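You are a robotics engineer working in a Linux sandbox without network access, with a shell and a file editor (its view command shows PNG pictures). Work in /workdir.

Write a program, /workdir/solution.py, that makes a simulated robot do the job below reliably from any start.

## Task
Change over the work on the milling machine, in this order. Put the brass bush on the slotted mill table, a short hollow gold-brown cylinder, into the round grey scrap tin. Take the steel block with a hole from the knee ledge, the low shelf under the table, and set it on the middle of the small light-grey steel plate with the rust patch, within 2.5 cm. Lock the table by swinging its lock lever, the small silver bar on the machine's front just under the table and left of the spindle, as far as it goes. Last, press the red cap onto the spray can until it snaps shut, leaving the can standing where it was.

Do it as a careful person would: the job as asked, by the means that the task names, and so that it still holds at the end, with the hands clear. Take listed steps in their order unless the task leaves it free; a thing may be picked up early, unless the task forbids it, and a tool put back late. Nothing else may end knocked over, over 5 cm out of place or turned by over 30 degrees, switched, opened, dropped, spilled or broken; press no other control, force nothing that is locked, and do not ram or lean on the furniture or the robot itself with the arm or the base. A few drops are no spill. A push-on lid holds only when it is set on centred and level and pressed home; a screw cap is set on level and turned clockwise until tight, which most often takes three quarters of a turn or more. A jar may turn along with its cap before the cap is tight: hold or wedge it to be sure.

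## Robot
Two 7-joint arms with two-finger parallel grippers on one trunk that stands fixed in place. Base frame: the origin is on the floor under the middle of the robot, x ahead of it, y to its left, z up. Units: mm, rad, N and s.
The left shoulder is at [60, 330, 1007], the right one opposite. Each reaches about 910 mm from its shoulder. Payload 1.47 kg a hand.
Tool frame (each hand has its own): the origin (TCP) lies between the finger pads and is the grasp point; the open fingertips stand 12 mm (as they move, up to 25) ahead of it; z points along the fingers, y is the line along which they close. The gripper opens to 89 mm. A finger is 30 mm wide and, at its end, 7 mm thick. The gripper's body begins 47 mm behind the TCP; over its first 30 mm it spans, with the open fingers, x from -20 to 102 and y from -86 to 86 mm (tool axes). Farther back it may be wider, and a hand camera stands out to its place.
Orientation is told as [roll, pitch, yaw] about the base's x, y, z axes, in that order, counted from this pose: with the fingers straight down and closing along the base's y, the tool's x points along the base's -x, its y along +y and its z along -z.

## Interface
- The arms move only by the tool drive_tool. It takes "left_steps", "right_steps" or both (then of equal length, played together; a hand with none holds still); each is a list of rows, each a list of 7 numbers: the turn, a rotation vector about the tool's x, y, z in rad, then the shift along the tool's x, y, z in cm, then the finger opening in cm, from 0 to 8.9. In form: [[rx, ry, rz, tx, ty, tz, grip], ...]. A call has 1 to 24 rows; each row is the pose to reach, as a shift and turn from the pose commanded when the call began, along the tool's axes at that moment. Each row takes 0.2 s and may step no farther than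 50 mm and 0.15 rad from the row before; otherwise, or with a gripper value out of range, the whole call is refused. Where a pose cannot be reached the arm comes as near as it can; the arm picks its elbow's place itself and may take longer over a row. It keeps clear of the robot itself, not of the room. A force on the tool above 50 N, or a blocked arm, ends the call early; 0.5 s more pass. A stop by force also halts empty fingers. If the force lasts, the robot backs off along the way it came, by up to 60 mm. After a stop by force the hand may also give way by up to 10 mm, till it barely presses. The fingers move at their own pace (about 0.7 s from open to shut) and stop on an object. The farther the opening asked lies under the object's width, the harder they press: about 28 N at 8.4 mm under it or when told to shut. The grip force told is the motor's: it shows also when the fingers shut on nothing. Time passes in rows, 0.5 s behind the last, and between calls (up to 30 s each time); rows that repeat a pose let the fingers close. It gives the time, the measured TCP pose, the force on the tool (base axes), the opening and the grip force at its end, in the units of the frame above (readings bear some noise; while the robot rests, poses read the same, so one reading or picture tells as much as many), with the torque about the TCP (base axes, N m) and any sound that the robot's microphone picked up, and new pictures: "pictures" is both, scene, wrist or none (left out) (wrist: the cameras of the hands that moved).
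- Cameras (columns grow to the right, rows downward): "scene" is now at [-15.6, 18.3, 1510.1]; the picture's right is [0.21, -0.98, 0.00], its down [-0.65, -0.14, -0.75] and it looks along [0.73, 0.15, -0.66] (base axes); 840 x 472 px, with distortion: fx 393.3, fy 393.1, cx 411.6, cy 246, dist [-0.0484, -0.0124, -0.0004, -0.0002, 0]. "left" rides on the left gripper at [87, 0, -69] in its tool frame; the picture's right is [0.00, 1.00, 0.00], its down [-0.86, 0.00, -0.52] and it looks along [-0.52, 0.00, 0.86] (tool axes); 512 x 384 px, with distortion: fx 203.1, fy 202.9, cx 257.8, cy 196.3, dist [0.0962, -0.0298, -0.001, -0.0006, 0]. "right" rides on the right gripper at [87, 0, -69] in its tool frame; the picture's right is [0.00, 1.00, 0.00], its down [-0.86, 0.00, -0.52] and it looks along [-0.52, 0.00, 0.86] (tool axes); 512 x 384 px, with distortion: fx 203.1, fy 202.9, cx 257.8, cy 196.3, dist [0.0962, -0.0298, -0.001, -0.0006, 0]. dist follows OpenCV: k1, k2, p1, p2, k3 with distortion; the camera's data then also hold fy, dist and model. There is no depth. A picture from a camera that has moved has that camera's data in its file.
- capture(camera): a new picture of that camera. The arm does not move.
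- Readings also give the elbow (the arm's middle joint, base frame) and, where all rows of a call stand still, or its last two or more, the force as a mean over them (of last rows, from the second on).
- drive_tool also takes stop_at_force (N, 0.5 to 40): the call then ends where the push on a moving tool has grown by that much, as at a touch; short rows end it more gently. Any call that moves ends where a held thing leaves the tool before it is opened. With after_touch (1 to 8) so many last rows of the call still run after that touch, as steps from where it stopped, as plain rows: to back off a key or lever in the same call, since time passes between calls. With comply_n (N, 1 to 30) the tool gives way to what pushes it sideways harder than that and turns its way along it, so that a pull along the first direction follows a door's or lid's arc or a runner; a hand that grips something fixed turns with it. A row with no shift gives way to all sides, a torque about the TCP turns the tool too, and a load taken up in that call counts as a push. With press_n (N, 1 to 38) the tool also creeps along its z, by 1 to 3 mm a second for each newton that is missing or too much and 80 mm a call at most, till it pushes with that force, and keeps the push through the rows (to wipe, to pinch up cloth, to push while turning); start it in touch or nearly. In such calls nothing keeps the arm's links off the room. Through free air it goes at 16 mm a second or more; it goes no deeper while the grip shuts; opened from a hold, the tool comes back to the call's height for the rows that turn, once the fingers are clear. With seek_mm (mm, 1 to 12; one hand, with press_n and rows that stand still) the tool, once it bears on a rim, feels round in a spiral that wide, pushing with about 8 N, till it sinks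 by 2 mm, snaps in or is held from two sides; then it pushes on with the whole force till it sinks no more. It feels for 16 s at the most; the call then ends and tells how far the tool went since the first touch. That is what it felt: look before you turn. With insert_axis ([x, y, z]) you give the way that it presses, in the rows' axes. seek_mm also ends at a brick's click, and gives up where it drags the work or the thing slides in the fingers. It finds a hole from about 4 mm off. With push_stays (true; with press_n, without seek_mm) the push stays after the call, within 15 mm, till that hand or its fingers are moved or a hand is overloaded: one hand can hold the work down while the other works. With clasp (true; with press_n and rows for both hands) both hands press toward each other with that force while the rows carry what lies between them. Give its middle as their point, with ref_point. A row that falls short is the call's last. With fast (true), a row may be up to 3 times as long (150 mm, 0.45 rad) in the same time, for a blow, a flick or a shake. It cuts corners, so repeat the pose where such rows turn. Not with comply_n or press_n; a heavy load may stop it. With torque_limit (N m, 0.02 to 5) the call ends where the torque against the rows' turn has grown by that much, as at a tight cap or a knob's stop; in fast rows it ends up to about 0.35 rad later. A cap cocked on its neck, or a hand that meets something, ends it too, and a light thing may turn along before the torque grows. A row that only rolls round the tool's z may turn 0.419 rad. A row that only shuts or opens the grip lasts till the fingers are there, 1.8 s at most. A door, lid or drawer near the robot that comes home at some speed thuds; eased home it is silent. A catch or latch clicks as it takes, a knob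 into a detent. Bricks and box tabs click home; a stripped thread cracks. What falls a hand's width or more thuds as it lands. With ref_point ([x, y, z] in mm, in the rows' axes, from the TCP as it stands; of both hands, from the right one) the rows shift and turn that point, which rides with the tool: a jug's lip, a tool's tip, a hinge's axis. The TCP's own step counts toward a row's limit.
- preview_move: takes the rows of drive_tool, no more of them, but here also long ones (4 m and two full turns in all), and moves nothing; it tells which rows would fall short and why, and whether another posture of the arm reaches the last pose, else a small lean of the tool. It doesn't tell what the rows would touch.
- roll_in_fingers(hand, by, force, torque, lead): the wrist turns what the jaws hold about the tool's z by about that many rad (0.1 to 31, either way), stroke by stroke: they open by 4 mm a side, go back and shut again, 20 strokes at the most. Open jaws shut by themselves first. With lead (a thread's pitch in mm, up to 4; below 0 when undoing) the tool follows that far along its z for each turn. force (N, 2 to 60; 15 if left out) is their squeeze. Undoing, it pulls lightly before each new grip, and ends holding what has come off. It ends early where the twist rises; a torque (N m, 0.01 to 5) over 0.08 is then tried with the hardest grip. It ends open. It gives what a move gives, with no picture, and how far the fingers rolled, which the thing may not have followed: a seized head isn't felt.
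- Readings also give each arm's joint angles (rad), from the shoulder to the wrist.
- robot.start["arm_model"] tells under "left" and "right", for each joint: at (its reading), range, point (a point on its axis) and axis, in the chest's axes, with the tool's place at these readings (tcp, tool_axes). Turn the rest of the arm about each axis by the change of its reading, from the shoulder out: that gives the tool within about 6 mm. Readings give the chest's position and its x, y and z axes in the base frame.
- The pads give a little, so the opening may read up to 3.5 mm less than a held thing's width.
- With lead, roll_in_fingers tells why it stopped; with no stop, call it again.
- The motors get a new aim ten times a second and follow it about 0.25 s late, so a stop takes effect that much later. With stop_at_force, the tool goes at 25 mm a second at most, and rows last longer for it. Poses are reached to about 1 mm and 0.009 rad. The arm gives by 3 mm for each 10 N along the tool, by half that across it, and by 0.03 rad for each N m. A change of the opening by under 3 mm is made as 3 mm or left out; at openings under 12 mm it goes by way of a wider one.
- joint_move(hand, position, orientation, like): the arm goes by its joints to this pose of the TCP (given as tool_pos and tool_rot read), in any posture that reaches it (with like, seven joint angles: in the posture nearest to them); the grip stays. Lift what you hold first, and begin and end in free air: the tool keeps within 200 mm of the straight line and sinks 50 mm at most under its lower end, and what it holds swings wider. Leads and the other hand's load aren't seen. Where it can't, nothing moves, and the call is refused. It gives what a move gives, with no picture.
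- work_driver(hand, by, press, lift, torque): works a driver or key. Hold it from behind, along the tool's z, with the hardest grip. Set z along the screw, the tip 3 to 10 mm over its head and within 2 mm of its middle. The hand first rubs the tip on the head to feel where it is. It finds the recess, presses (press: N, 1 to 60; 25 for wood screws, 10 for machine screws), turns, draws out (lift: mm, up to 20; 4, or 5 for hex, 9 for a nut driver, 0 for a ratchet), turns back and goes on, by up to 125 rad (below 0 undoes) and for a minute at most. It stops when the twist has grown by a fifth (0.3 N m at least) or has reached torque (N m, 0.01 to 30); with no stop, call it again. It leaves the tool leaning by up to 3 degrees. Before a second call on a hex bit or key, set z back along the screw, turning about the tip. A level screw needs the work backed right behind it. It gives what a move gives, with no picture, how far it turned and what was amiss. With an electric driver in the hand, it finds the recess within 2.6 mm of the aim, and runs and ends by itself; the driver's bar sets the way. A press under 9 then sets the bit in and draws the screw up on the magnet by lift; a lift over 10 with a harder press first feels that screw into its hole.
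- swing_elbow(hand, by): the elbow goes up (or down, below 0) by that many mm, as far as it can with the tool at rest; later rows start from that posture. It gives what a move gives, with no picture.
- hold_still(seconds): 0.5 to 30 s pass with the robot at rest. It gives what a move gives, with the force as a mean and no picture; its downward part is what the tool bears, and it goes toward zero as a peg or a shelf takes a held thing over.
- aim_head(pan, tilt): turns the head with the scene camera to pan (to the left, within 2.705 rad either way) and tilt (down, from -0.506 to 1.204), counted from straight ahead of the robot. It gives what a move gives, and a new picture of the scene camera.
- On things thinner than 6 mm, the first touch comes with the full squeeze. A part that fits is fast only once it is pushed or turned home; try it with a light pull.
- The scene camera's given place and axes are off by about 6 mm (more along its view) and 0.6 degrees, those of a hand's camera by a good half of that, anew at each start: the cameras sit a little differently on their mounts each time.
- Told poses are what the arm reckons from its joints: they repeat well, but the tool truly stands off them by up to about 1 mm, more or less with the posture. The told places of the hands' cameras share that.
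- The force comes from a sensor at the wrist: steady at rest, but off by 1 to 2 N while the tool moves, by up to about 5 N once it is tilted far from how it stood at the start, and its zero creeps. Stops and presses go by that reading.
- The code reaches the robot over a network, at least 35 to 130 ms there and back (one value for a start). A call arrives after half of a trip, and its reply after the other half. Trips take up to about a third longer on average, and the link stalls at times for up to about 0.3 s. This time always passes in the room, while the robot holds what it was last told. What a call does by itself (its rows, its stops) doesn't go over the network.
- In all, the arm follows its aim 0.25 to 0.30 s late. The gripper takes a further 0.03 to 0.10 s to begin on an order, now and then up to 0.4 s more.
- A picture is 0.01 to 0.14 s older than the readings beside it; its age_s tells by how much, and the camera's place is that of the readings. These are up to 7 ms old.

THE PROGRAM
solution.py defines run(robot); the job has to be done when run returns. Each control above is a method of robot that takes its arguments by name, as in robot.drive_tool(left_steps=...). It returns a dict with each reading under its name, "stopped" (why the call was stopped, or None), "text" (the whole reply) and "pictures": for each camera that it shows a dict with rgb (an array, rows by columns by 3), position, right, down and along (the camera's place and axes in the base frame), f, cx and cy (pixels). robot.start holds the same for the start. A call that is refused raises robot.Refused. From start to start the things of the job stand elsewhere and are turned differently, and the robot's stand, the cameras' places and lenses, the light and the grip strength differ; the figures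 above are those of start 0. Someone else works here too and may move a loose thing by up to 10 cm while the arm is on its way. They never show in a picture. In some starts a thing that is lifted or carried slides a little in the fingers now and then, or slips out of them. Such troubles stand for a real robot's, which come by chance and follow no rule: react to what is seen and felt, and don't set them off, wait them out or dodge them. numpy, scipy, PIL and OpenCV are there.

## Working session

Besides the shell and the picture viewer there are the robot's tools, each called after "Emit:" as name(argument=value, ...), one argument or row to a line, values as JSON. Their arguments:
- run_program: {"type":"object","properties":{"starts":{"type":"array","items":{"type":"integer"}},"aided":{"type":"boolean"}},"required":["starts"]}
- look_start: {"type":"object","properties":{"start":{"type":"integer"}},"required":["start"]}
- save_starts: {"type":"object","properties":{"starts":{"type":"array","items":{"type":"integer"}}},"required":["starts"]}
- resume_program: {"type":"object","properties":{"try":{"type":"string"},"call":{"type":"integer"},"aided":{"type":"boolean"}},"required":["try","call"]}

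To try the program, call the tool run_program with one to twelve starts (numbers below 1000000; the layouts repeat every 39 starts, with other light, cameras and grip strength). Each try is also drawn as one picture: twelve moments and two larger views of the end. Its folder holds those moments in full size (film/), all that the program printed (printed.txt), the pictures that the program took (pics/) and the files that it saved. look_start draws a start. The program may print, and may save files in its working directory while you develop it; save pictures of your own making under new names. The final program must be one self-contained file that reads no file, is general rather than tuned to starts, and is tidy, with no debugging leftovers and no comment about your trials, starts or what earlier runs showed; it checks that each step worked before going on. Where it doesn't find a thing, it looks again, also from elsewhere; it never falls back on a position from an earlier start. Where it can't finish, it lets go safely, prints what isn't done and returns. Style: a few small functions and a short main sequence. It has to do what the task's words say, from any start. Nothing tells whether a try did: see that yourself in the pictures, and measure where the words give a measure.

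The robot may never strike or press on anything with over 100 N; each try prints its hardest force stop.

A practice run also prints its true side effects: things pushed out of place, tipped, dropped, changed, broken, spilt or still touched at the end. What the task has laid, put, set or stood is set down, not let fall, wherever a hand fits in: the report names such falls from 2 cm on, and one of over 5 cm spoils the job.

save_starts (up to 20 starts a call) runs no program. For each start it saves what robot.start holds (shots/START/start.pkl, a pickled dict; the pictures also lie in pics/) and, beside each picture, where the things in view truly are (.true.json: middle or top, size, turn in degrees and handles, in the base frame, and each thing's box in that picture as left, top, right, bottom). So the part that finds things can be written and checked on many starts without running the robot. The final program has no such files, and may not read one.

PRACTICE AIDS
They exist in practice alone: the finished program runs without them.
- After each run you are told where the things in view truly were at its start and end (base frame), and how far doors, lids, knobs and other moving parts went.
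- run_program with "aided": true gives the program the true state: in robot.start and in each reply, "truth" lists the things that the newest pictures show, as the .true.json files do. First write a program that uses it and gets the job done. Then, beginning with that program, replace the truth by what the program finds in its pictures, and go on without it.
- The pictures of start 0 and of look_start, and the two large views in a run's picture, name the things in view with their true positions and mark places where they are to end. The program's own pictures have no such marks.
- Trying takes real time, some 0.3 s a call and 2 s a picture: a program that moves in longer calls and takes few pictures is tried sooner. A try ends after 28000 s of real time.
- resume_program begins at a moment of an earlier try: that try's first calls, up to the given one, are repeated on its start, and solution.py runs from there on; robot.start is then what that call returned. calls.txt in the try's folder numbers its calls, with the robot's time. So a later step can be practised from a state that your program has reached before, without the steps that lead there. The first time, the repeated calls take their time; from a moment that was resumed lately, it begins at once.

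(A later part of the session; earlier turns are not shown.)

Emit:
run_program(
  starts=[211,212,213,214,215,216,217,218,219,220,221,222],
)

```text
start 211: the program ran to its end; ended at 267 s after 157 calls; force stops 0; side effects: none; picture: runs/028_start211/film.png
truly, at the start (base frame, mm): blind bush middle [665.0, 227.0, 978.0], turned -90.0 degrees; scrap tin middle [713.0, 375.0, 970.0], turned 97.0 degrees; half-chamfered steel block middle [520.0, 172.0, 746.0], turned 81.0 degrees; steel plate middle [665.0, 227.0, 948.0], turned -90.0 degrees; table lock lever middle [570.0, 165.0, 815.0], turned to 0.0 degrees (shut 0.0, open 70.0); penetrating oil can middle [621.0, -224.0, 1021.0], turned 177.0 degrees; mains switch middle [558.0, -25.0, 1422.0], turned to 90.0 degrees (shut 0.0, open 90.0); quill lock lever middle [693.0, -98.0, 1332.0], turned to 0.0 degrees (shut 0.0, open 80.0); quill middle [725.0, 30.0, 1292.0], slid to -0.0 (shut 0.0, open 60.0); lid middle [605.0, -130.0, 963.0], turned -90.0 degrees; spindle middle [725.0, 30.0, 1168.0], turned to 0.0 degrees (shut 0.0, open 360.0)
truly, at the end (base frame, mm): blind bush middle [709.0, 373.0, 974.0], turned -79.0 degrees; scrap tin middle [710.0, 374.0, 970.0], turned 97.0 degrees; half-chamfered steel block middle [666.0, 227.0, 974.0], turned 80.0 degrees; steel plate middle [665.0, 227.0, 948.0], turned -90.0 degrees; table lock lever middle [570.0, 172.0, 806.0], turned to 70.0 degrees (shut 0.0, open 70.0); penetrating oil can middle [621.0, -225.0, 1021.0], turned 177.0 degrees; green tray middle [50.0, -920.0, 914.0], turned -89.0 degrees
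truly, parts that move: table lock lever turns from 0 (shut) to 70 (open) degrees: 0 at the start, 0 to 70 on the way, 70 at the end; mains switch turns from 0 (shut) to 90 (open) degrees: 90 at the start, 90 to 90 on the way, 90 at the end; quill lock lever turns from 0 (shut) to 80 (open) degrees: 0 at the start, 0 to 0 on the way, 0 at the end; quill slides from 0 (shut) to 60 (open) mm: -0 at the start, -0 to -0 on the way, -0 at the end; spindle turns from 0 (shut) to 360 (open) degrees: 0 at the start, 0 to 0 on the way, 0 at the end; saddle lock lever turns from 0 (shut) to 70 (open) degrees: 0 at the start, 0 to 0 on the way, 0 at the end; mill table slides from -60 (shut) to 60 (open) mm: 0 at the start, 0 to 0 on the way, 0 at the end; right table handwheel turns from 0 (shut) to 360 (open) degrees: 0 at the start, 0 to 0 on the way, 0 at the end
All done.

start 212: the program ran to its end; ended at 268 s after 157 calls; force stops 0; side effects: none; picture: runs/028_start212/film.png
truly, at the start (base frame, mm): blind bush middle [615.0, 287.0, 978.0], turned -90.0 degrees; scrap tin middle [637.0, 401.0, 970.0], turned 179.0 degrees; half-chamfered steel block middle [442.0, 215.0, 746.0], turned -76.0 degrees; steel plate middle [615.0, 287.0, 948.0], turned -90.0 degrees; table lock lever middle [520.0, 215.0, 815.0], turned to 0.0 degrees (shut 0.0, open 70.0); penetrating oil can middle [633.0, -194.0, 1021.0], turned -162.0 degrees; lid middle [555.0, -80.0, 963.0], turned -90.0 degrees; spindle middle [675.0, 80.0, 1168.0], turned to 0.0 degrees (shut 0.0, open 360.0); quill middle [675.0, 80.0, 1292.0], slid to -0.0 (shut 0.0, open 60.0)
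truly, at the end (base frame, mm): blind bush middle [632.0, 399.0, 974.0], turned -72.0 degrees; scrap tin middle [634.0, 400.0, 970.0], turned 179.0 degrees; half-chamfered steel block middle [616.0, 285.0, 974.0], turned -42.0 degrees; steel plate middle [615.0, 287.0, 948.0], turned -90.0 degrees; table lock lever middle [520.0, 222.0, 806.0], turned to 70.0 degrees (shut 0.0, open 70.0); penetrating oil can middle [632.0, -194.0, 1021.0], turned -161.0 degrees; raw steel block middle [235.0, -790.0, 922.0], turned -98.0 degrees; red tray middle [280.0, -870.0, 914.0], turned -91.0 degrees; green tray middle [0.0, -870.0, 914.0], turned -89.0 degrees
truly, parts that move: table lock lever turns from 0 (shut) to 70 (open) degrees: 0 at the start, 0 to 70 on the way, 70 at the end; spindle turns from 0 (shut) to 360 (open) degrees: 0 at the start, 0 to 0 on the way, 0 at the end; quill slides from 0 (shut) to 60 (open) mm: -0 at the start, -0 to -0 on the way, -0 at the end; left table handwheel turns from 0 (shut) to 360 (open) degrees: 0 at the start, 0 to 0 on the way, 0 at the end; saddle lock lever turns from 0 (shut) to 70 (open) degrees: 0 at the start, 0 to 0 on the way, 0 at the end; mill table slides from -60 (shut) to 60 (open) mm: 0 at the start, 0 to 0 on the way, 0 at the end; right table handwheel turns from 0 (shut) to 360 (open) degrees: 0 at the start, 0 to 0 on the way, 0 at the end; saddle slides from -20 (shut) to 40 (open) mm: 0 at the start, 0 to 0 on the way, 0 at the end
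All done.

start 213: the program ran to its end; ended at 318 s after 183 calls; force stops 0; side effects: none; picture: runs/028_start213/film.png
truly, at the start (base frame, mm): blind bush middle [615.0, 274.0, 978.0], turned -90.0 degrees; scrap tin middle [660.0, 433.0, 970.0], turned 174.0 degrees; half-chamfered steel block middle [455.0, 225.0, 746.0], turned -115.0 degrees; steel plate middle [615.0, 274.0, 948.0], turned -90.0 degrees; table lock lever middle [520.0, 215.0, 815.0], turned to 0.0 degrees (shut 0.0, open 70.0); penetrating oil can middle [536.0, -174.0, 1021.0], turned -162.0 degrees; quill lock lever middle [643.0, -48.0, 1332.0], turned to 0.0 degrees (shut 0.0, open 80.0); lid middle [555.0, -80.0, 963.0], turned -90.0 degrees; quill middle [675.0, 80.0, 1292.0], slid to -0.0 (shut 0.0, open 60.0); spindle middle [675.0, 80.0, 1168.0], turned to 0.0 degrees (shut 0.0, open 360.0)
truly, at the end (base frame, mm): blind bush middle [658.0, 434.0, 973.0], turned 11.0 degrees; scrap tin middle [660.0, 433.0, 970.0], turned 174.0 degrees; half-chamfered steel block middle [616.0, 273.0, 974.0], turned -132.0 degrees; steel plate middle [615.0, 274.0, 948.0], turned -90.0 degrees; table lock lever middle [520.0, 222.0, 806.0], turned to 70.0 degrees (shut 0.0, open 70.0); penetrating oil can middle [535.0, -173.0, 1021.0], turned -164.0 degrees; raw steel block middle [235.0, -790.0, 922.0], turned -98.0 degrees; red tray middle [280.0, -870.0, 914.0], turned -91.0 degrees; green tray middle [0.0, -870.0, 914.0], turned -89.0 degrees
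truly, parts that move: table lock lever turns from 0 (shut) to 70 (open) degrees: 0 at the start, 0 to 70 on the way, 70 at the end; quill lock lever turns from 0 (shut) to 80 (open) degrees: 0 at the start, 0 to 0 on the way, 0 at the end; quill slides from 0 (shut) to 60 (open) mm: -0 at the start, -0 to -0 on the way, -0 at the end; spindle turns from 0 (shut) to 360 (open) degrees: 0 at the start, 0 to 0 on the way, 0 at the end; left table handwheel turns from 0 (shut) to 360 (open) degrees: 0 at the start, 0 to 0 on the way, 0 at the end; saddle lock lever turns from 0 (shut) to 70 (open) degrees: 0 at the start, 0 to 0 on the way, 0 at the end; mill table slides from -60 (shut) to 60 (open) mm: 0 at the start, 0 to 0 on the way, 0 at the end; right table handwheel turns from 0 (shut) to 360 (open) degrees: 0 at the start, 0 to 0 on the way, 0 at the end
scrap_bush: the left hand did not get through (stopped in row 3 (left hand): the held thing left the tool; the commanded pose is now the measured one)
All done.

start 214: the program ran to its end; ended at 272 s after 158 calls; force stops 0; side effects: none; picture: runs/028_start214/film.png
truly, at the start (base frame, mm): blind bush middle [615.0, 305.0, 978.0], turned -90.0 degrees; scrap tin middle [595.0, 453.0, 970.0], turned -90.0 degrees; half-chamfered steel block middle [486.0, 224.0, 747.0], turned -123.0 degrees; steel plate middle [615.0, 305.0, 948.0], turned -90.0 degrees; table lock lever middle [520.0, 215.0, 815.0], turned to 0.0 degrees (shut 0.0, open 70.0); penetrating oil can middle [637.0, -260.0, 1021.0], turned 0.0 degrees; quill lock lever middle [643.0, -48.0, 1332.0], turned to 0.0 degrees (shut 0.0, open 80.0); lid middle [555.0, -80.0, 963.0], turned -90.0 degrees; quill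 middle [675.0, 80.0, 1292.0], slid to -0.0 (shut 0.0, open 60.0); spindle middle [675.0, 80.0, 1168.0], turned to 0.0 degrees (shut 0.0, open 360.0)
truly, at the end (base frame, mm): blind bush middle [595.0, 456.0, 974.0], turned -67.0 degrees; scrap tin middle [593.0, 454.0, 970.0], turned -90.0 degrees; half-chamfered steel block middle [617.0, 307.0, 974.0], turned -131.0 degrees; steel plate middle [615.0, 305.0, 948.0], turned -90.0 degrees; table lock lever middle [520.0, 222.0, 806.0], turned to 70.0 degrees (shut 0.0, open 70.0); penetrating oil can middle [637.0, -260.0, 1021.0], turned 0.0 degrees; raw steel block middle [235.0, -790.0, 922.0], turned -98.0 degrees; red tray middle [280.0, -870.0, 914.0], turned -91.0 degrees; green tray middle [0.0, -870.0, 914.0], turned -89.0 degrees
truly, parts that move: table lock lever turns from 0 (shut) to 70 (open) degrees: 0 at the start, 0 to 70 on the way, 70 at the end; quill lock lever turns from 0 (shut) to 80 (open) degrees: 0 at the start, 0 to 0 on the way, 0 at the end; quill slides from 0 (shut) to 60 (open) mm: -0 at the start, -0 to -0 on the way, -0 at the end; spindle turns from 0 (shut) to 360 (open) degrees: 0 at the start, 0 to 0 on the way, 0 at the end; saddle lock lever turns from 0 (shut) to 70 (open) degrees: 0 at the start, 0 to 0 on the way, 0 at the end; mill table slides from -60 (shut) to 60 (open) mm: 0 at the start, 0 to 0 on the way, 0 at the end; right table handwheel turns from 0 (shut) to 360 (open) degrees: 0 at the start, 0 to 0 on the way, 0 at the end; left table handwheel turns from 0 (shut) to 360 (open) degrees: 0 at the start, 0 to 0 on the way, 0 at the end
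All done.

start 215: the program ran to its end; ended at 303 s after 166 calls; force stops 0; side effects: none; picture: runs/028_start215/film.png
truly, at the start (base frame, mm): blind bush middle [643.0, -298.0, 978.0], turned -135.0 degrees; scrap tin middle [825.0, -264.0, 970.0], turned -48.0 degrees; half-chamfered steel block middle [465.0, -231.0, 746.0], turned -121.0 degrees; steel plate middle [643.0, -298.0, 948.0], turned -135.0 degrees; table lock lever middle [520.0, -286.0, 815.0], turned to 0.0 degrees (shut 0.0, open 70.0); penetrating oil can middle [298.0, -620.0, 1021.0], turned -94.0 degrees; quill lock lever middle [421.0, -560.0, 1332.0], turned to 0.0 degrees (shut 0.0, open 80.0); quill middle [534.0, -491.0, 1292.0], slid to -0.0 (shut 0.0, open 60.0); spindle middle [534.0, -491.0, 1168.0], turned to 0.0 degrees (shut 0.0, open 360.0); lid middle [336.0, -520.0, 963.0], turned -135.0 degrees
truly, at the end (base frame, mm): blind bush middle [827.0, -263.0, 974.0], turned -133.0 degrees; scrap tin middle [824.0, -263.0, 970.0], turned -48.0 degrees; half-chamfered steel block middle [642.0, -297.0, 974.0], turned -86.0 degrees; steel plate middle [643.0, -298.0, 948.0], turned -135.0 degrees; table lock lever middle [525.0, -282.0, 806.0], turned to 70.0 degrees (shut 0.0, open 70.0); penetrating oil can middle [299.0, -620.0, 1021.0], turned -96.0 degrees; flat file middle [252.0, -783.0, 947.0], turned -139.0 degrees; raw steel block middle [-330.0, -858.0, 922.0], turned -134.0 degrees; lid middle [299.0, -620.0, 1093.0], turned -100.0 degrees; right table handwheel middle [137.0, -823.0, 858.0], turned to 0.0 degrees (shut 0.0, open 360.0)
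truly, parts that move: table lock lever turns from 0 (shut) to 70 (open) degrees: 0 at the start, 0 to 70 on the way, 70 at the end; quill lock lever turns from 0 (shut) to 80 (open) degrees: 0 at the start, 0 to 0 on the way, 0 at the end; quill slides from 0 (shut) to 60 (open) mm: -0 at the start, -0 to -0 on the way, -0 at the end; spindle turns from 0 (shut) to 360 (open) degrees: 0 at the start, 0 to 0 on the way, 0 at the end; mill table slides from -60 (shut) to 60 (open) mm: 0 at the start, 0 to 0 on the way, 0 at the end; saddle lock lever turns from 0 (shut) to 70 (open) degrees: 0 at the start, 0 to 0 on the way, 0 at the end; orange air gun trigger turns from 0 (shut) to 14 (open) degrees: -0 at the start, -0 to -0 on the way, -0 at the end; saddle slides from -20 (shut) to 40 (open) mm: 0 at the start, 0 to 0 on the way, 0 at the end
All done.

start 216: the program ran to its end; ended at 244 s after 145 calls; force stops 0; side effects: none; picture: runs/028_start216/film.png
truly, at the start (base frame, mm): blind bush middle [665.0, 252.0, 978.0], turned -90.0 degrees; scrap tin middle [645.0, 400.0, 970.0], turned -90.0 degrees; half-chamfered steel block middle [492.0, 165.0, 746.0], turned -76.0 degrees; steel plate middle [665.0, 252.0, 948.0], turned -90.0 degrees; table lock lever middle [570.0, 165.0, 815.0], turned to 0.0 degrees (shut 0.0, open 70.0); penetrating oil can middle [755.0, -186.0, 1021.0], turned -116.0 degrees; mains switch middle [558.0, -25.0, 1422.0], turned to 90.0 degrees (shut 0.0, open 90.0); speed dial middle [558.0, -25.0, 1475.0], turned to 0.0 degrees (shut -50.0, open 50.0); lid middle [605.0, -130.0, 963.0], turned -90.0 degrees; quill lock lever middle [693.0, -98.0, 1332.0], turned to 0.0 degrees (shut 0.0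, open 80.0); spindle middle [725.0, 30.0, 1168.0], turned to 0.0 degrees (shut 0.0, open 360.0); quill middle [725.0, 30.0, 1292.0], slid to -0.0 (shut 0.0, open 60.0)
truly, at the end (base frame, mm): blind bush middle [644.0, 402.0, 974.0], turned -75.0 degrees; scrap tin middle [642.0, 401.0, 970.0], turned -90.0 degrees; half-chamfered steel block middle [664.0, 251.0, 974.0], turned -98.0 degrees; steel plate middle [665.0, 252.0, 948.0], turned -90.0 degrees; table lock lever middle [570.0, 172.0, 806.0], turned to 70.0 degrees (shut 0.0, open 70.0); penetrating oil can middle [754.0, -187.0, 1021.0], turned -116.0 degrees; raw steel block middle [373.0, -840.0, 922.0], turned -89.0 degrees; green tray middle [50.0, -920.0, 914.0], turned -89.0 degrees; red tray middle [330.0, -920.0, 914.0], turned -91.0 degrees; raw steel block middle [373.0, -920.0, 922.0], turned -86.0 degrees
truly, parts that move: table lock lever turns from 0 (shut) to 70 (open) degrees: 0 at the start, 0 to 70 on the way, 70 at the end; mains switch turns from 0 (shut) to 90 (open) degrees: 90 at the start, 90 to 90 on the way, 90 at the end; speed dial turns from -50 (shut) to 50 (open) degrees: 0 at the start, 0 to 0 on the way, 0 at the end; quill lock lever turns from 0 (shut) to 80 (open) degrees: 0 at the start, 0 to 0 on the way, 0 at the end; spindle turns from 0 (shut) to 360 (open) degrees: 0 at the start, 0 to 0 on the way, 0 at the end; quill slides from 0 (shut) to 60 (open) mm: -0 at the start, -0 to -0 on the way, -0 at the end; saddle lock lever turns from 0 (shut) to 70 (open) degrees: 0 at the start, 0 to 0 on the way, 0 at the end; mill table slides from -60 (shut) to 60 (open) mm: 0 at the start, 0 to 0 on the way, 0 at the end
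All done.

start 217: the program ran to its end; ended at 274 s after 157 calls; force stops 0; side effects: none; picture: runs/028_start217/film.png
truly, at the start (base frame, mm): blind bush middle [565.0, 238.0, 978.0], turned -90.0 degrees; scrap tin middle [609.0, 368.0, 970.0], turned -171.0 degrees; half-chamfered steel block middle [441.0, 173.0, 747.0], turned 152.0 degrees; steel plate middle [565.0, 238.0, 948.0], turned -90.0 degrees; table lock lever middle [470.0, 165.0, 815.0], turned to 0.0 degrees (shut 0.0, open 70.0); penetrating oil can middle [691.0, -286.0, 1021.0], turned 93.0 degrees; quill lock lever middle [593.0, -98.0, 1332.0], turned to 0.0 degrees (shut 0.0, open 80.0); spindle middle [625.0, 30.0, 1168.0], turned to 0.0 degrees (shut 0.0, open 360.0); quill middle [625.0, 30.0, 1292.0], slid to -0.0 (shut 0.0, open 60.0); lid middle [505.0, -130.0, 963.0], turned -90.0 degrees; mill table middle [599.0, 54.0, 911.0], slid to 0.0 (shut -60.0, open 60.0); saddle lock lever middle [463.0, -172.0, 805.0], turned to 0.0 degrees (shut 0.0, open 70.0); flat file middle [631.0, -376.0, 947.0], turned -94.0 degrees
truly, at the end (base frame, mm): blind bush middle [609.0, 368.0, 974.0], turned -75.0 degrees; scrap tin middle [609.0, 368.0, 970.0], turned -171.0 degrees; half-chamfered steel block middle [566.0, 238.0, 974.0], turned 80.0 degrees; steel plate middle [565.0, 238.0, 948.0], turned -90.0 degrees; table lock lever middle [470.0, 172.0, 806.0], turned to 70.0 degrees (shut 0.0, open 70.0); penetrating oil can middle [689.0, -286.0, 1021.0], turned 93.0 degrees; red tray middle [230.0, -920.0, 914.0], turned -91.0 degrees; green tray middle [-50.0, -920.0, 914.0], turned -89.0 degrees
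truly, parts that move: table lock lever turns from 0 (shut) to 70 (open) degrees: 0 at the start, 0 to 70 on the way, 70 at the end; quill lock lever turns from 0 (shut) to 80 (open) degrees: 0 at the start, 0 to 0 on the way, 0 at the end; spindle turns from 0 (shut) to 360 (open) degrees: 0 at the start, 0 to 0 on the way, 0 at the end; quill slides from 0 (shut) to 60 (open) mm: -0 at the start, -0 to -0 on the way, -0 at the end; mill table slides from -60 (shut) to 60 (open) mm: 0 at the start, 0 to 0 on the way, 0 at the end; saddle lock lever turns from 0 (shut) to 70 (open) degrees: 0 at the start, 0 to 0 on the way, 0 at the end; left table handwheel turns from 0 (shut) to 360 (open) degrees: 0 at the start, 0 to 0 on the way, 0 at the end; right table handwheel turns from 0 (shut) to 360 (open) degrees: 0 at the start, 0 to 0 on the way, 0 at the end
All done.

start 218: the program ran to its end; ended at 248 s after 151 calls; force stops 0; side effects: none; picture: runs/028_start218/film.png
truly, at the start (base frame, mm): blind bush middle [765.0, 227.0, 978.0], turned -90.0 degrees; scrap tin middle [745.0, 376.0, 970.0], turned -90.0 degrees; half-chamfered steel block middle [579.0, 167.0, 746.0], turned -174.0 degrees; steel plate middle [765.0, 227.0, 948.0], turned -90.0 degrees; table lock lever middle [670.0, 165.0, 815.0], turned to 0.0 degrees (shut 0.0, open 70.0); penetrating oil can middle [725.0, -228.0, 1021.0], turned -68.0 degrees; lid middle [705.0, -130.0, 963.0], turned -90.0 degrees; quill lock lever middle [793.0, -98.0, 1332.0], turned to 0.0 degrees (shut 0.0, open 80.0)
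truly, at the end (base frame, mm): blind bush middle [745.0, 376.0, 974.0], turned -77.0 degrees; scrap tin middle [743.0, 376.0, 970.0], turned -90.0 degrees; half-chamfered steel block middle [765.0, 226.0, 974.0], turned 172.0 degrees; steel plate middle [765.0, 227.0, 948.0], turned -90.0 degrees; table lock lever middle [670.0, 172.0, 806.0], turned to 70.0 degrees (shut 0.0, open 70.0); penetrating oil can middle [725.0, -228.0, 1021.0], turned -68.0 degrees; green tray middle [150.0, -920.0, 914.0], turned -89.0 degrees; raw steel block middle [385.0, -840.0, 922.0], turned -98.0 degrees; plug gauge middle [-26.0, -849.0, 908.0], turned -75.0 degrees; raw steel block middle [385.0, -920.0, 922.0], turned -95.0 degrees; raw steel block middle [473.0, -840.0, 922.0], turned -89.0 degrees; red tray middle [430.0, -920.0, 914.0], turned -91.0 degrees; raw steel block middle [473.0, -920.0, 922.0], turned -86.0 degrees
truly, parts that move: table lock lever turns from 0 (shut) to 70 (open) degrees: 0 at the start, 0 to 70 on the way, 70 at the end; quill lock lever turns from 0 (shut) to 80 (open) degrees: 0 at the start, 0 to 0 on the way, 0 at the end; spindle turns from 0 (shut) to 360 (open) degrees: 0 at the start, 0 to 0 on the way, 0 at the end; quill slides from 0 (shut) to 60 (open) mm: -0 at the start, -0 to -0 on the way, -0 at the end; saddle lock lever turns from 0 (shut) to 70 (open) degrees: 0 at the start, 0 to 0 on the way, 0 at the end; mill table slides from -60 (shut) to 60 (open) mm: 0 at the start, 0 to 0 on the way, 0 at the end; right table handwheel turns from 0 (shut) to 360 (open) degrees: 0 at the start, 0 to 0 on the way, 0 at the end; left table handwheel turns from 0 (shut) to 360 (open) degrees: 0 at the start, 0 to 0 on the way, 0 at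 the end
All done.

start 219: the program ran to its end; ended at 256 s after 142 calls; force stops 0; side effects: none; picture: runs/028_start219/film.png
truly, at the start (base frame, mm): blind bush middle [601.0, 256.0, 978.0], turned -90.0 degrees; scrap tin middle [621.0, 387.0, 970.0], turned -99.0 degrees; half-chamfered steel block middle [492.0, 215.0, 746.0], turned -76.0 degrees; steel plate middle [601.0, 256.0, 948.0], turned -90.0 degrees; table lock lever middle [570.0, 215.0, 815.0], turned to 0.0 degrees (shut 0.0, open 70.0); penetrating oil can middle [708.0, -178.0, 1021.0], turned 28.0 degrees; quill lock lever middle [693.0, -48.0, 1332.0], turned to 0.0 degrees (shut 0.0, open 80.0); lid middle [605.0, -80.0, 963.0], turned -90.0 degrees; quill middle [725.0, 80.0, 1292.0], slid to -0.0 (shut 0.0, open 60.0)
truly, at the end (base frame, mm): blind bush middle [617.0, 387.0, 974.0], turned -76.0 degrees; scrap tin middle [618.0, 387.0, 970.0], turned -99.0 degrees; half-chamfered steel block middle [599.0, 255.0, 974.0], turned -98.0 degrees; steel plate middle [601.0, 256.0, 948.0], turned -90.0 degrees; table lock lever middle [570.0, 222.0, 806.0], turned to 70.0 degrees (shut 0.0, open 70.0); penetrating oil can middle [709.0, -178.0, 1021.0], turned 28.0 degrees; raw steel block middle [373.0, -790.0, 922.0], turned -89.0 degrees; green tray middle [50.0, -870.0, 914.0], turned -89.0 degrees; red tray middle [330.0, -870.0, 914.0], turned -91.0 degrees; raw steel block middle [373.0, -870.0, 922.0], turned -86.0 degrees; plug gauge middle [-126.0, -799.0, 908.0], turned -75.0 degrees
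truly, parts that move: table lock lever turns from 0 (shut) to 70 (open) degrees: 0 at the start, 0 to 70 on the way, 70 at the end; quill lock lever turns from 0 (shut) to 80 (open) degrees: 0 at the start, 0 to 0 on the way, 0 at the end; quill slides from 0 (shut) to 60 (open) mm: -0 at the start, -0 to -0 on the way, -0 at the end; spindle turns from 0 (shut) to 360 (open) degrees: 0 at the start, 0 to 0 on the way, 0 at the end; saddle lock lever turns from 0 (shut) to 70 (open) degrees: 0 at the start, 0 to 0 on the way, 0 at the end; mill table slides from -60 (shut) to 60 (open) mm: 0 at the start, 0 to 0 on the way, 0 at the end; right table handwheel turns from 0 (shut) to 360 (open) degrees: 0 at the start, 0 to 0 on the way, 0 at the end; left table handwheel turns from 0 (shut) to 360 (open) degrees: 0 at the start, 0 to 0 on the way, 0 at the end
All done.

start 220: the program ran to its end; ended at 240 s after 144 calls; force stops 0; side effects: none; picture: runs/028_start220/film.png
truly, at the start (base frame, mm): blind bush middle [665.0, 178.0, 978.0], turned -90.0 degrees; scrap tin middle [621.0, 301.0, 970.0], turned 173.0 degrees; half-chamfered steel block middle [503.0, 177.0, 746.0], turned 12.0 degrees; steel plate middle [665.0, 178.0, 948.0], turned -90.0 degrees; table lock lever middle [570.0, 165.0, 815.0], turned to 0.0 degrees (shut 0.0, open 70.0); penetrating oil can middle [703.0, -215.0, 1021.0], turned 21.0 degrees; mains switch middle [558.0, -25.0, 1422.0], turned to 90.0 degrees (shut 0.0, open 90.0); speed dial middle [558.0, -25.0, 1475.0], turned to 0.0 degrees (shut -50.0, open 50.0); quill lock lever middle [693.0, -98.0, 1332.0], turned to 0.0 degrees (shut 0.0, open 80.0); quill middle [725.0, 30.0, 1292.0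], slid to -0.0 (shut 0.0, open 60.0); lid middle [605.0, -130.0, 963.0], turned -90.0 degrees; spindle middle [725.0, 30.0, 1168.0], turned to 0.0 degrees (shut 0.0, open 360.0)
truly, at the end (base frame, mm): blind bush middle [618.0, 297.0, 974.0], turned -80.0 degrees; scrap tin middle [618.0, 299.0, 970.0], turned 173.0 degrees; half-chamfered steel block middle [664.0, 176.0, 974.0], turned -14.0 degrees; steel plate middle [665.0, 178.0, 948.0], turned -90.0 degrees; table lock lever middle [570.0, 172.0, 806.0], turned to 70.0 degrees (shut 0.0, open 70.0); penetrating oil can middle [701.0, -216.0, 1021.0], turned 21.0 degrees; green tray middle [50.0, -920.0, 914.0], turned -89.0 degrees; red tray middle [330.0, -920.0, 914.0], turned -91.0 degrees
truly, parts that move: table lock lever turns from 0 (shut) to 70 (open) degrees: 0 at the start, 0 to 70 on the way, 70 at the end; mains switch turns from 0 (shut) to 90 (open) degrees: 90 at the start, 90 to 90 on the way, 90 at the end; speed dial turns from -50 (shut) to 50 (open) degrees: 0 at the start, 0 to 0 on the way, 0 at the end; quill lock lever turns from 0 (shut) to 80 (open) degrees: 0 at the start, 0 to 0 on the way, 0 at the end; quill slides from 0 (shut) to 60 (open) mm: -0 at the start, -0 to -0 on the way, -0 at the end; spindle turns from 0 (shut) to 360 (open) degrees: 0 at the start, 0 to 0 on the way, 0 at the end; saddle lock lever turns from 0 (shut) to 70 (open) degrees: 0 at the start, 0 to 0 on the way, 0 at the end; mill table slides from -60 (shut) to 60 (open) mm: 0 at the start, 0 to 0 on the way, 0 at the end
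All done.

start 221: the program ran to its end; ended at 243 s after 142 calls; force stops 0; side effects: none; picture: runs/028_start221/film.png
truly, at the start (base frame, mm): blind bush middle [665.0, 304.0, 978.0], turned -90.0 degrees; scrap tin middle [648.0, 414.0, 970.0], turned 92.0 degrees; half-chamfered steel block middle [492.0, 215.0, 746.0], turned -76.0 degrees; steel plate middle [665.0, 304.0, 948.0], turned -90.0 degrees; table lock lever middle [570.0, 215.0, 815.0], turned to 0.0 degrees (shut 0.0, open 70.0); penetrating oil can middle [646.0, -222.0, 1021.0], turned -69.0 degrees; mains switch middle [558.0, 25.0, 1422.0], turned to 90.0 degrees (shut 0.0, open 90.0); speed dial middle [558.0, 25.0, 1475.0], turned to 0.0 degrees (shut -50.0, open 50.0); quill lock lever middle [693.0, -48.0, 1332.0], turned to 0.0 degrees (shut 0.0, open 80.0); lid middle [605.0, -80.0, 963.0], turned -90.0 degrees; quill middle [725.0, 80.0, 1292.0], slid to -0.0 (shut 0.0, open 60.0)
truly, at the end (base frame, mm): blind bush middle [650.0, 412.0, 974.0], turned -81.0 degrees; scrap tin middle [648.0, 412.0, 970.0], turned 91.0 degrees; half-chamfered steel block middle [664.0, 303.0, 974.0], turned -93.0 degrees; steel plate middle [665.0, 304.0, 948.0], turned -90.0 degrees; table lock lever middle [570.0, 222.0, 806.0], turned to 70.0 degrees (shut 0.0, open 70.0); penetrating oil can middle [647.0, -222.0, 1021.0], turned -69.0 degrees; raw steel block middle [373.0, -790.0, 922.0], turned -89.0 degrees; green tray middle [50.0, -870.0, 914.0], turned -89.0 degrees; red tray middle [330.0, -870.0, 914.0], turned -91.0 degrees; raw steel block middle [373.0, -870.0, 922.0], turned -86.0 degrees; plug gauge middle [-126.0, -799.0, 908.0], turned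 -75.0 degrees
truly, parts that move: table lock lever turns from 0 (shut) to 70 (open) degrees: 0 at the start, 0 to 70 on the way, 70 at the end; mains switch turns from 0 (shut) to 90 (open) degrees: 90 at the start, 90 to 90 on the way, 90 at the end; speed dial turns from -50 (shut) to 50 (open) degrees: 0 at the start, 0 to 0 on the way, 0 at the end; quill lock lever turns from 0 (shut) to 80 (open) degrees: 0 at the start, 0 to 0 on the way, 0 at the end; quill slides from 0 (shut) to 60 (open) mm: -0 at the start, -0 to -0 on the way, -0 at the end; spindle turns from 0 (shut) to 360 (open) degrees: 0 at the start, 0 to 0 on the way, 0 at the end; saddle lock lever turns from 0 (shut) to 70 (open) degrees: 0 at the start, 0 to 0 on the way, 0 at the end; mill table slides from -60 (shut) to 60 (open) mm: 0 at the start, 0 to 0 on the way, 0 at the end
All done.

start 222: the program ran to its end; ended at 265 s after 153 calls; force stops 0; side effects: none; picture: runs/028_start222/film.png
truly, at the start (base frame, mm): blind bush middle [665.0, 180.0, 978.0], turned -90.0 degrees; scrap tin middle [685.0, 345.0, 970.0], turned -160.0 degrees; half-chamfered steel block middle [523.0, 168.0, 747.0], turned 10.0 degrees; steel plate middle [665.0, 180.0, 948.0], turned -90.0 degrees; table lock lever middle [570.0, 165.0, 815.0], turned to 0.0 degrees (shut 0.0, open 70.0); penetrating oil can middle [772.0, -205.0, 1021.0], turned 47.0 degrees; mains switch middle [558.0, -25.0, 1422.0], turned to 90.0 degrees (shut 0.0, open 90.0); speed dial middle [558.0, -25.0, 1475.0], turned to 0.0 degrees (shut -50.0, open 50.0); quill lock lever middle [693.0, -98.0, 1332.0], turned to 0.0 degrees (shut 0.0, open 80.0); quill middle [725.0, 30.0, 1292.0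], slid to -0.0 (shut 0.0, open 60.0); spindle middle [725.0, 30.0, 1168.0], turned to 0.0 degrees (shut 0.0, open 360.0); lid middle [605.0, -130.0, 963.0], turned -90.0 degrees
truly, at the end (base frame, mm): blind bush middle [682.0, 341.0, 974.0], turned -76.0 degrees; scrap tin middle [683.0, 343.0, 970.0], turned -161.0 degrees; half-chamfered steel block middle [665.0, 182.0, 974.0], turned 40.0 degrees; steel plate middle [665.0, 180.0, 948.0], turned -90.0 degrees; table lock lever middle [570.0, 172.0, 806.0], turned to 70.0 degrees (shut 0.0, open 70.0); penetrating oil can middle [772.0, -205.0, 1021.0], turned 47.0 degrees; raw steel block middle [373.0, -840.0, 922.0], turned -89.0 degrees; raw steel block middle [285.0, -920.0, 922.0], turned -95.0 degrees; green tray middle [50.0, -920.0, 914.0], turned -89.0 degrees; red tray middle [330.0, -920.0, 914.0], turned -91.0 degrees; raw steel block middle [373.0, -920.0, 922.0], turned -86.0 degrees; raw steel block middle [285.0, -1000.0, 922.0], turned -92.0 degrees; raw steel block middle [373.0, -1000.0, 922.0], turned -83.0 degrees
truly, parts that move: table lock lever turns from 0 (shut) to 70 (open) degrees: 0 at the start, 0 to 70 on the way, 70 at the end; mains switch turns from 0 (shut) to 90 (open) degrees: 90 at the start, 90 to 90 on the way, 90 at the end; speed dial turns from -50 (shut) to 50 (open) degrees: 0 at the start, 0 to 0 on the way, 0 at the end; quill lock lever turns from 0 (shut) to 80 (open) degrees: 0 at the start, 0 to 0 on the way, 0 at the end; quill slides from 0 (shut) to 60 (open) mm: -0 at the start, -0 to -0 on the way, -0 at the end; spindle turns from 0 (shut) to 360 (open) degrees: 0 at the start, 0 to 0 on the way, 0 at the end; saddle lock lever turns from 0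 (shut) to 70 (open) degrees: 0 at the start, 0 to 0 on the way, 0 at the end; mill table slides from -60 (shut) to 60 (open) mm: 0 at the start, 0 to 0 on the way, 0 at the end
All done.
```

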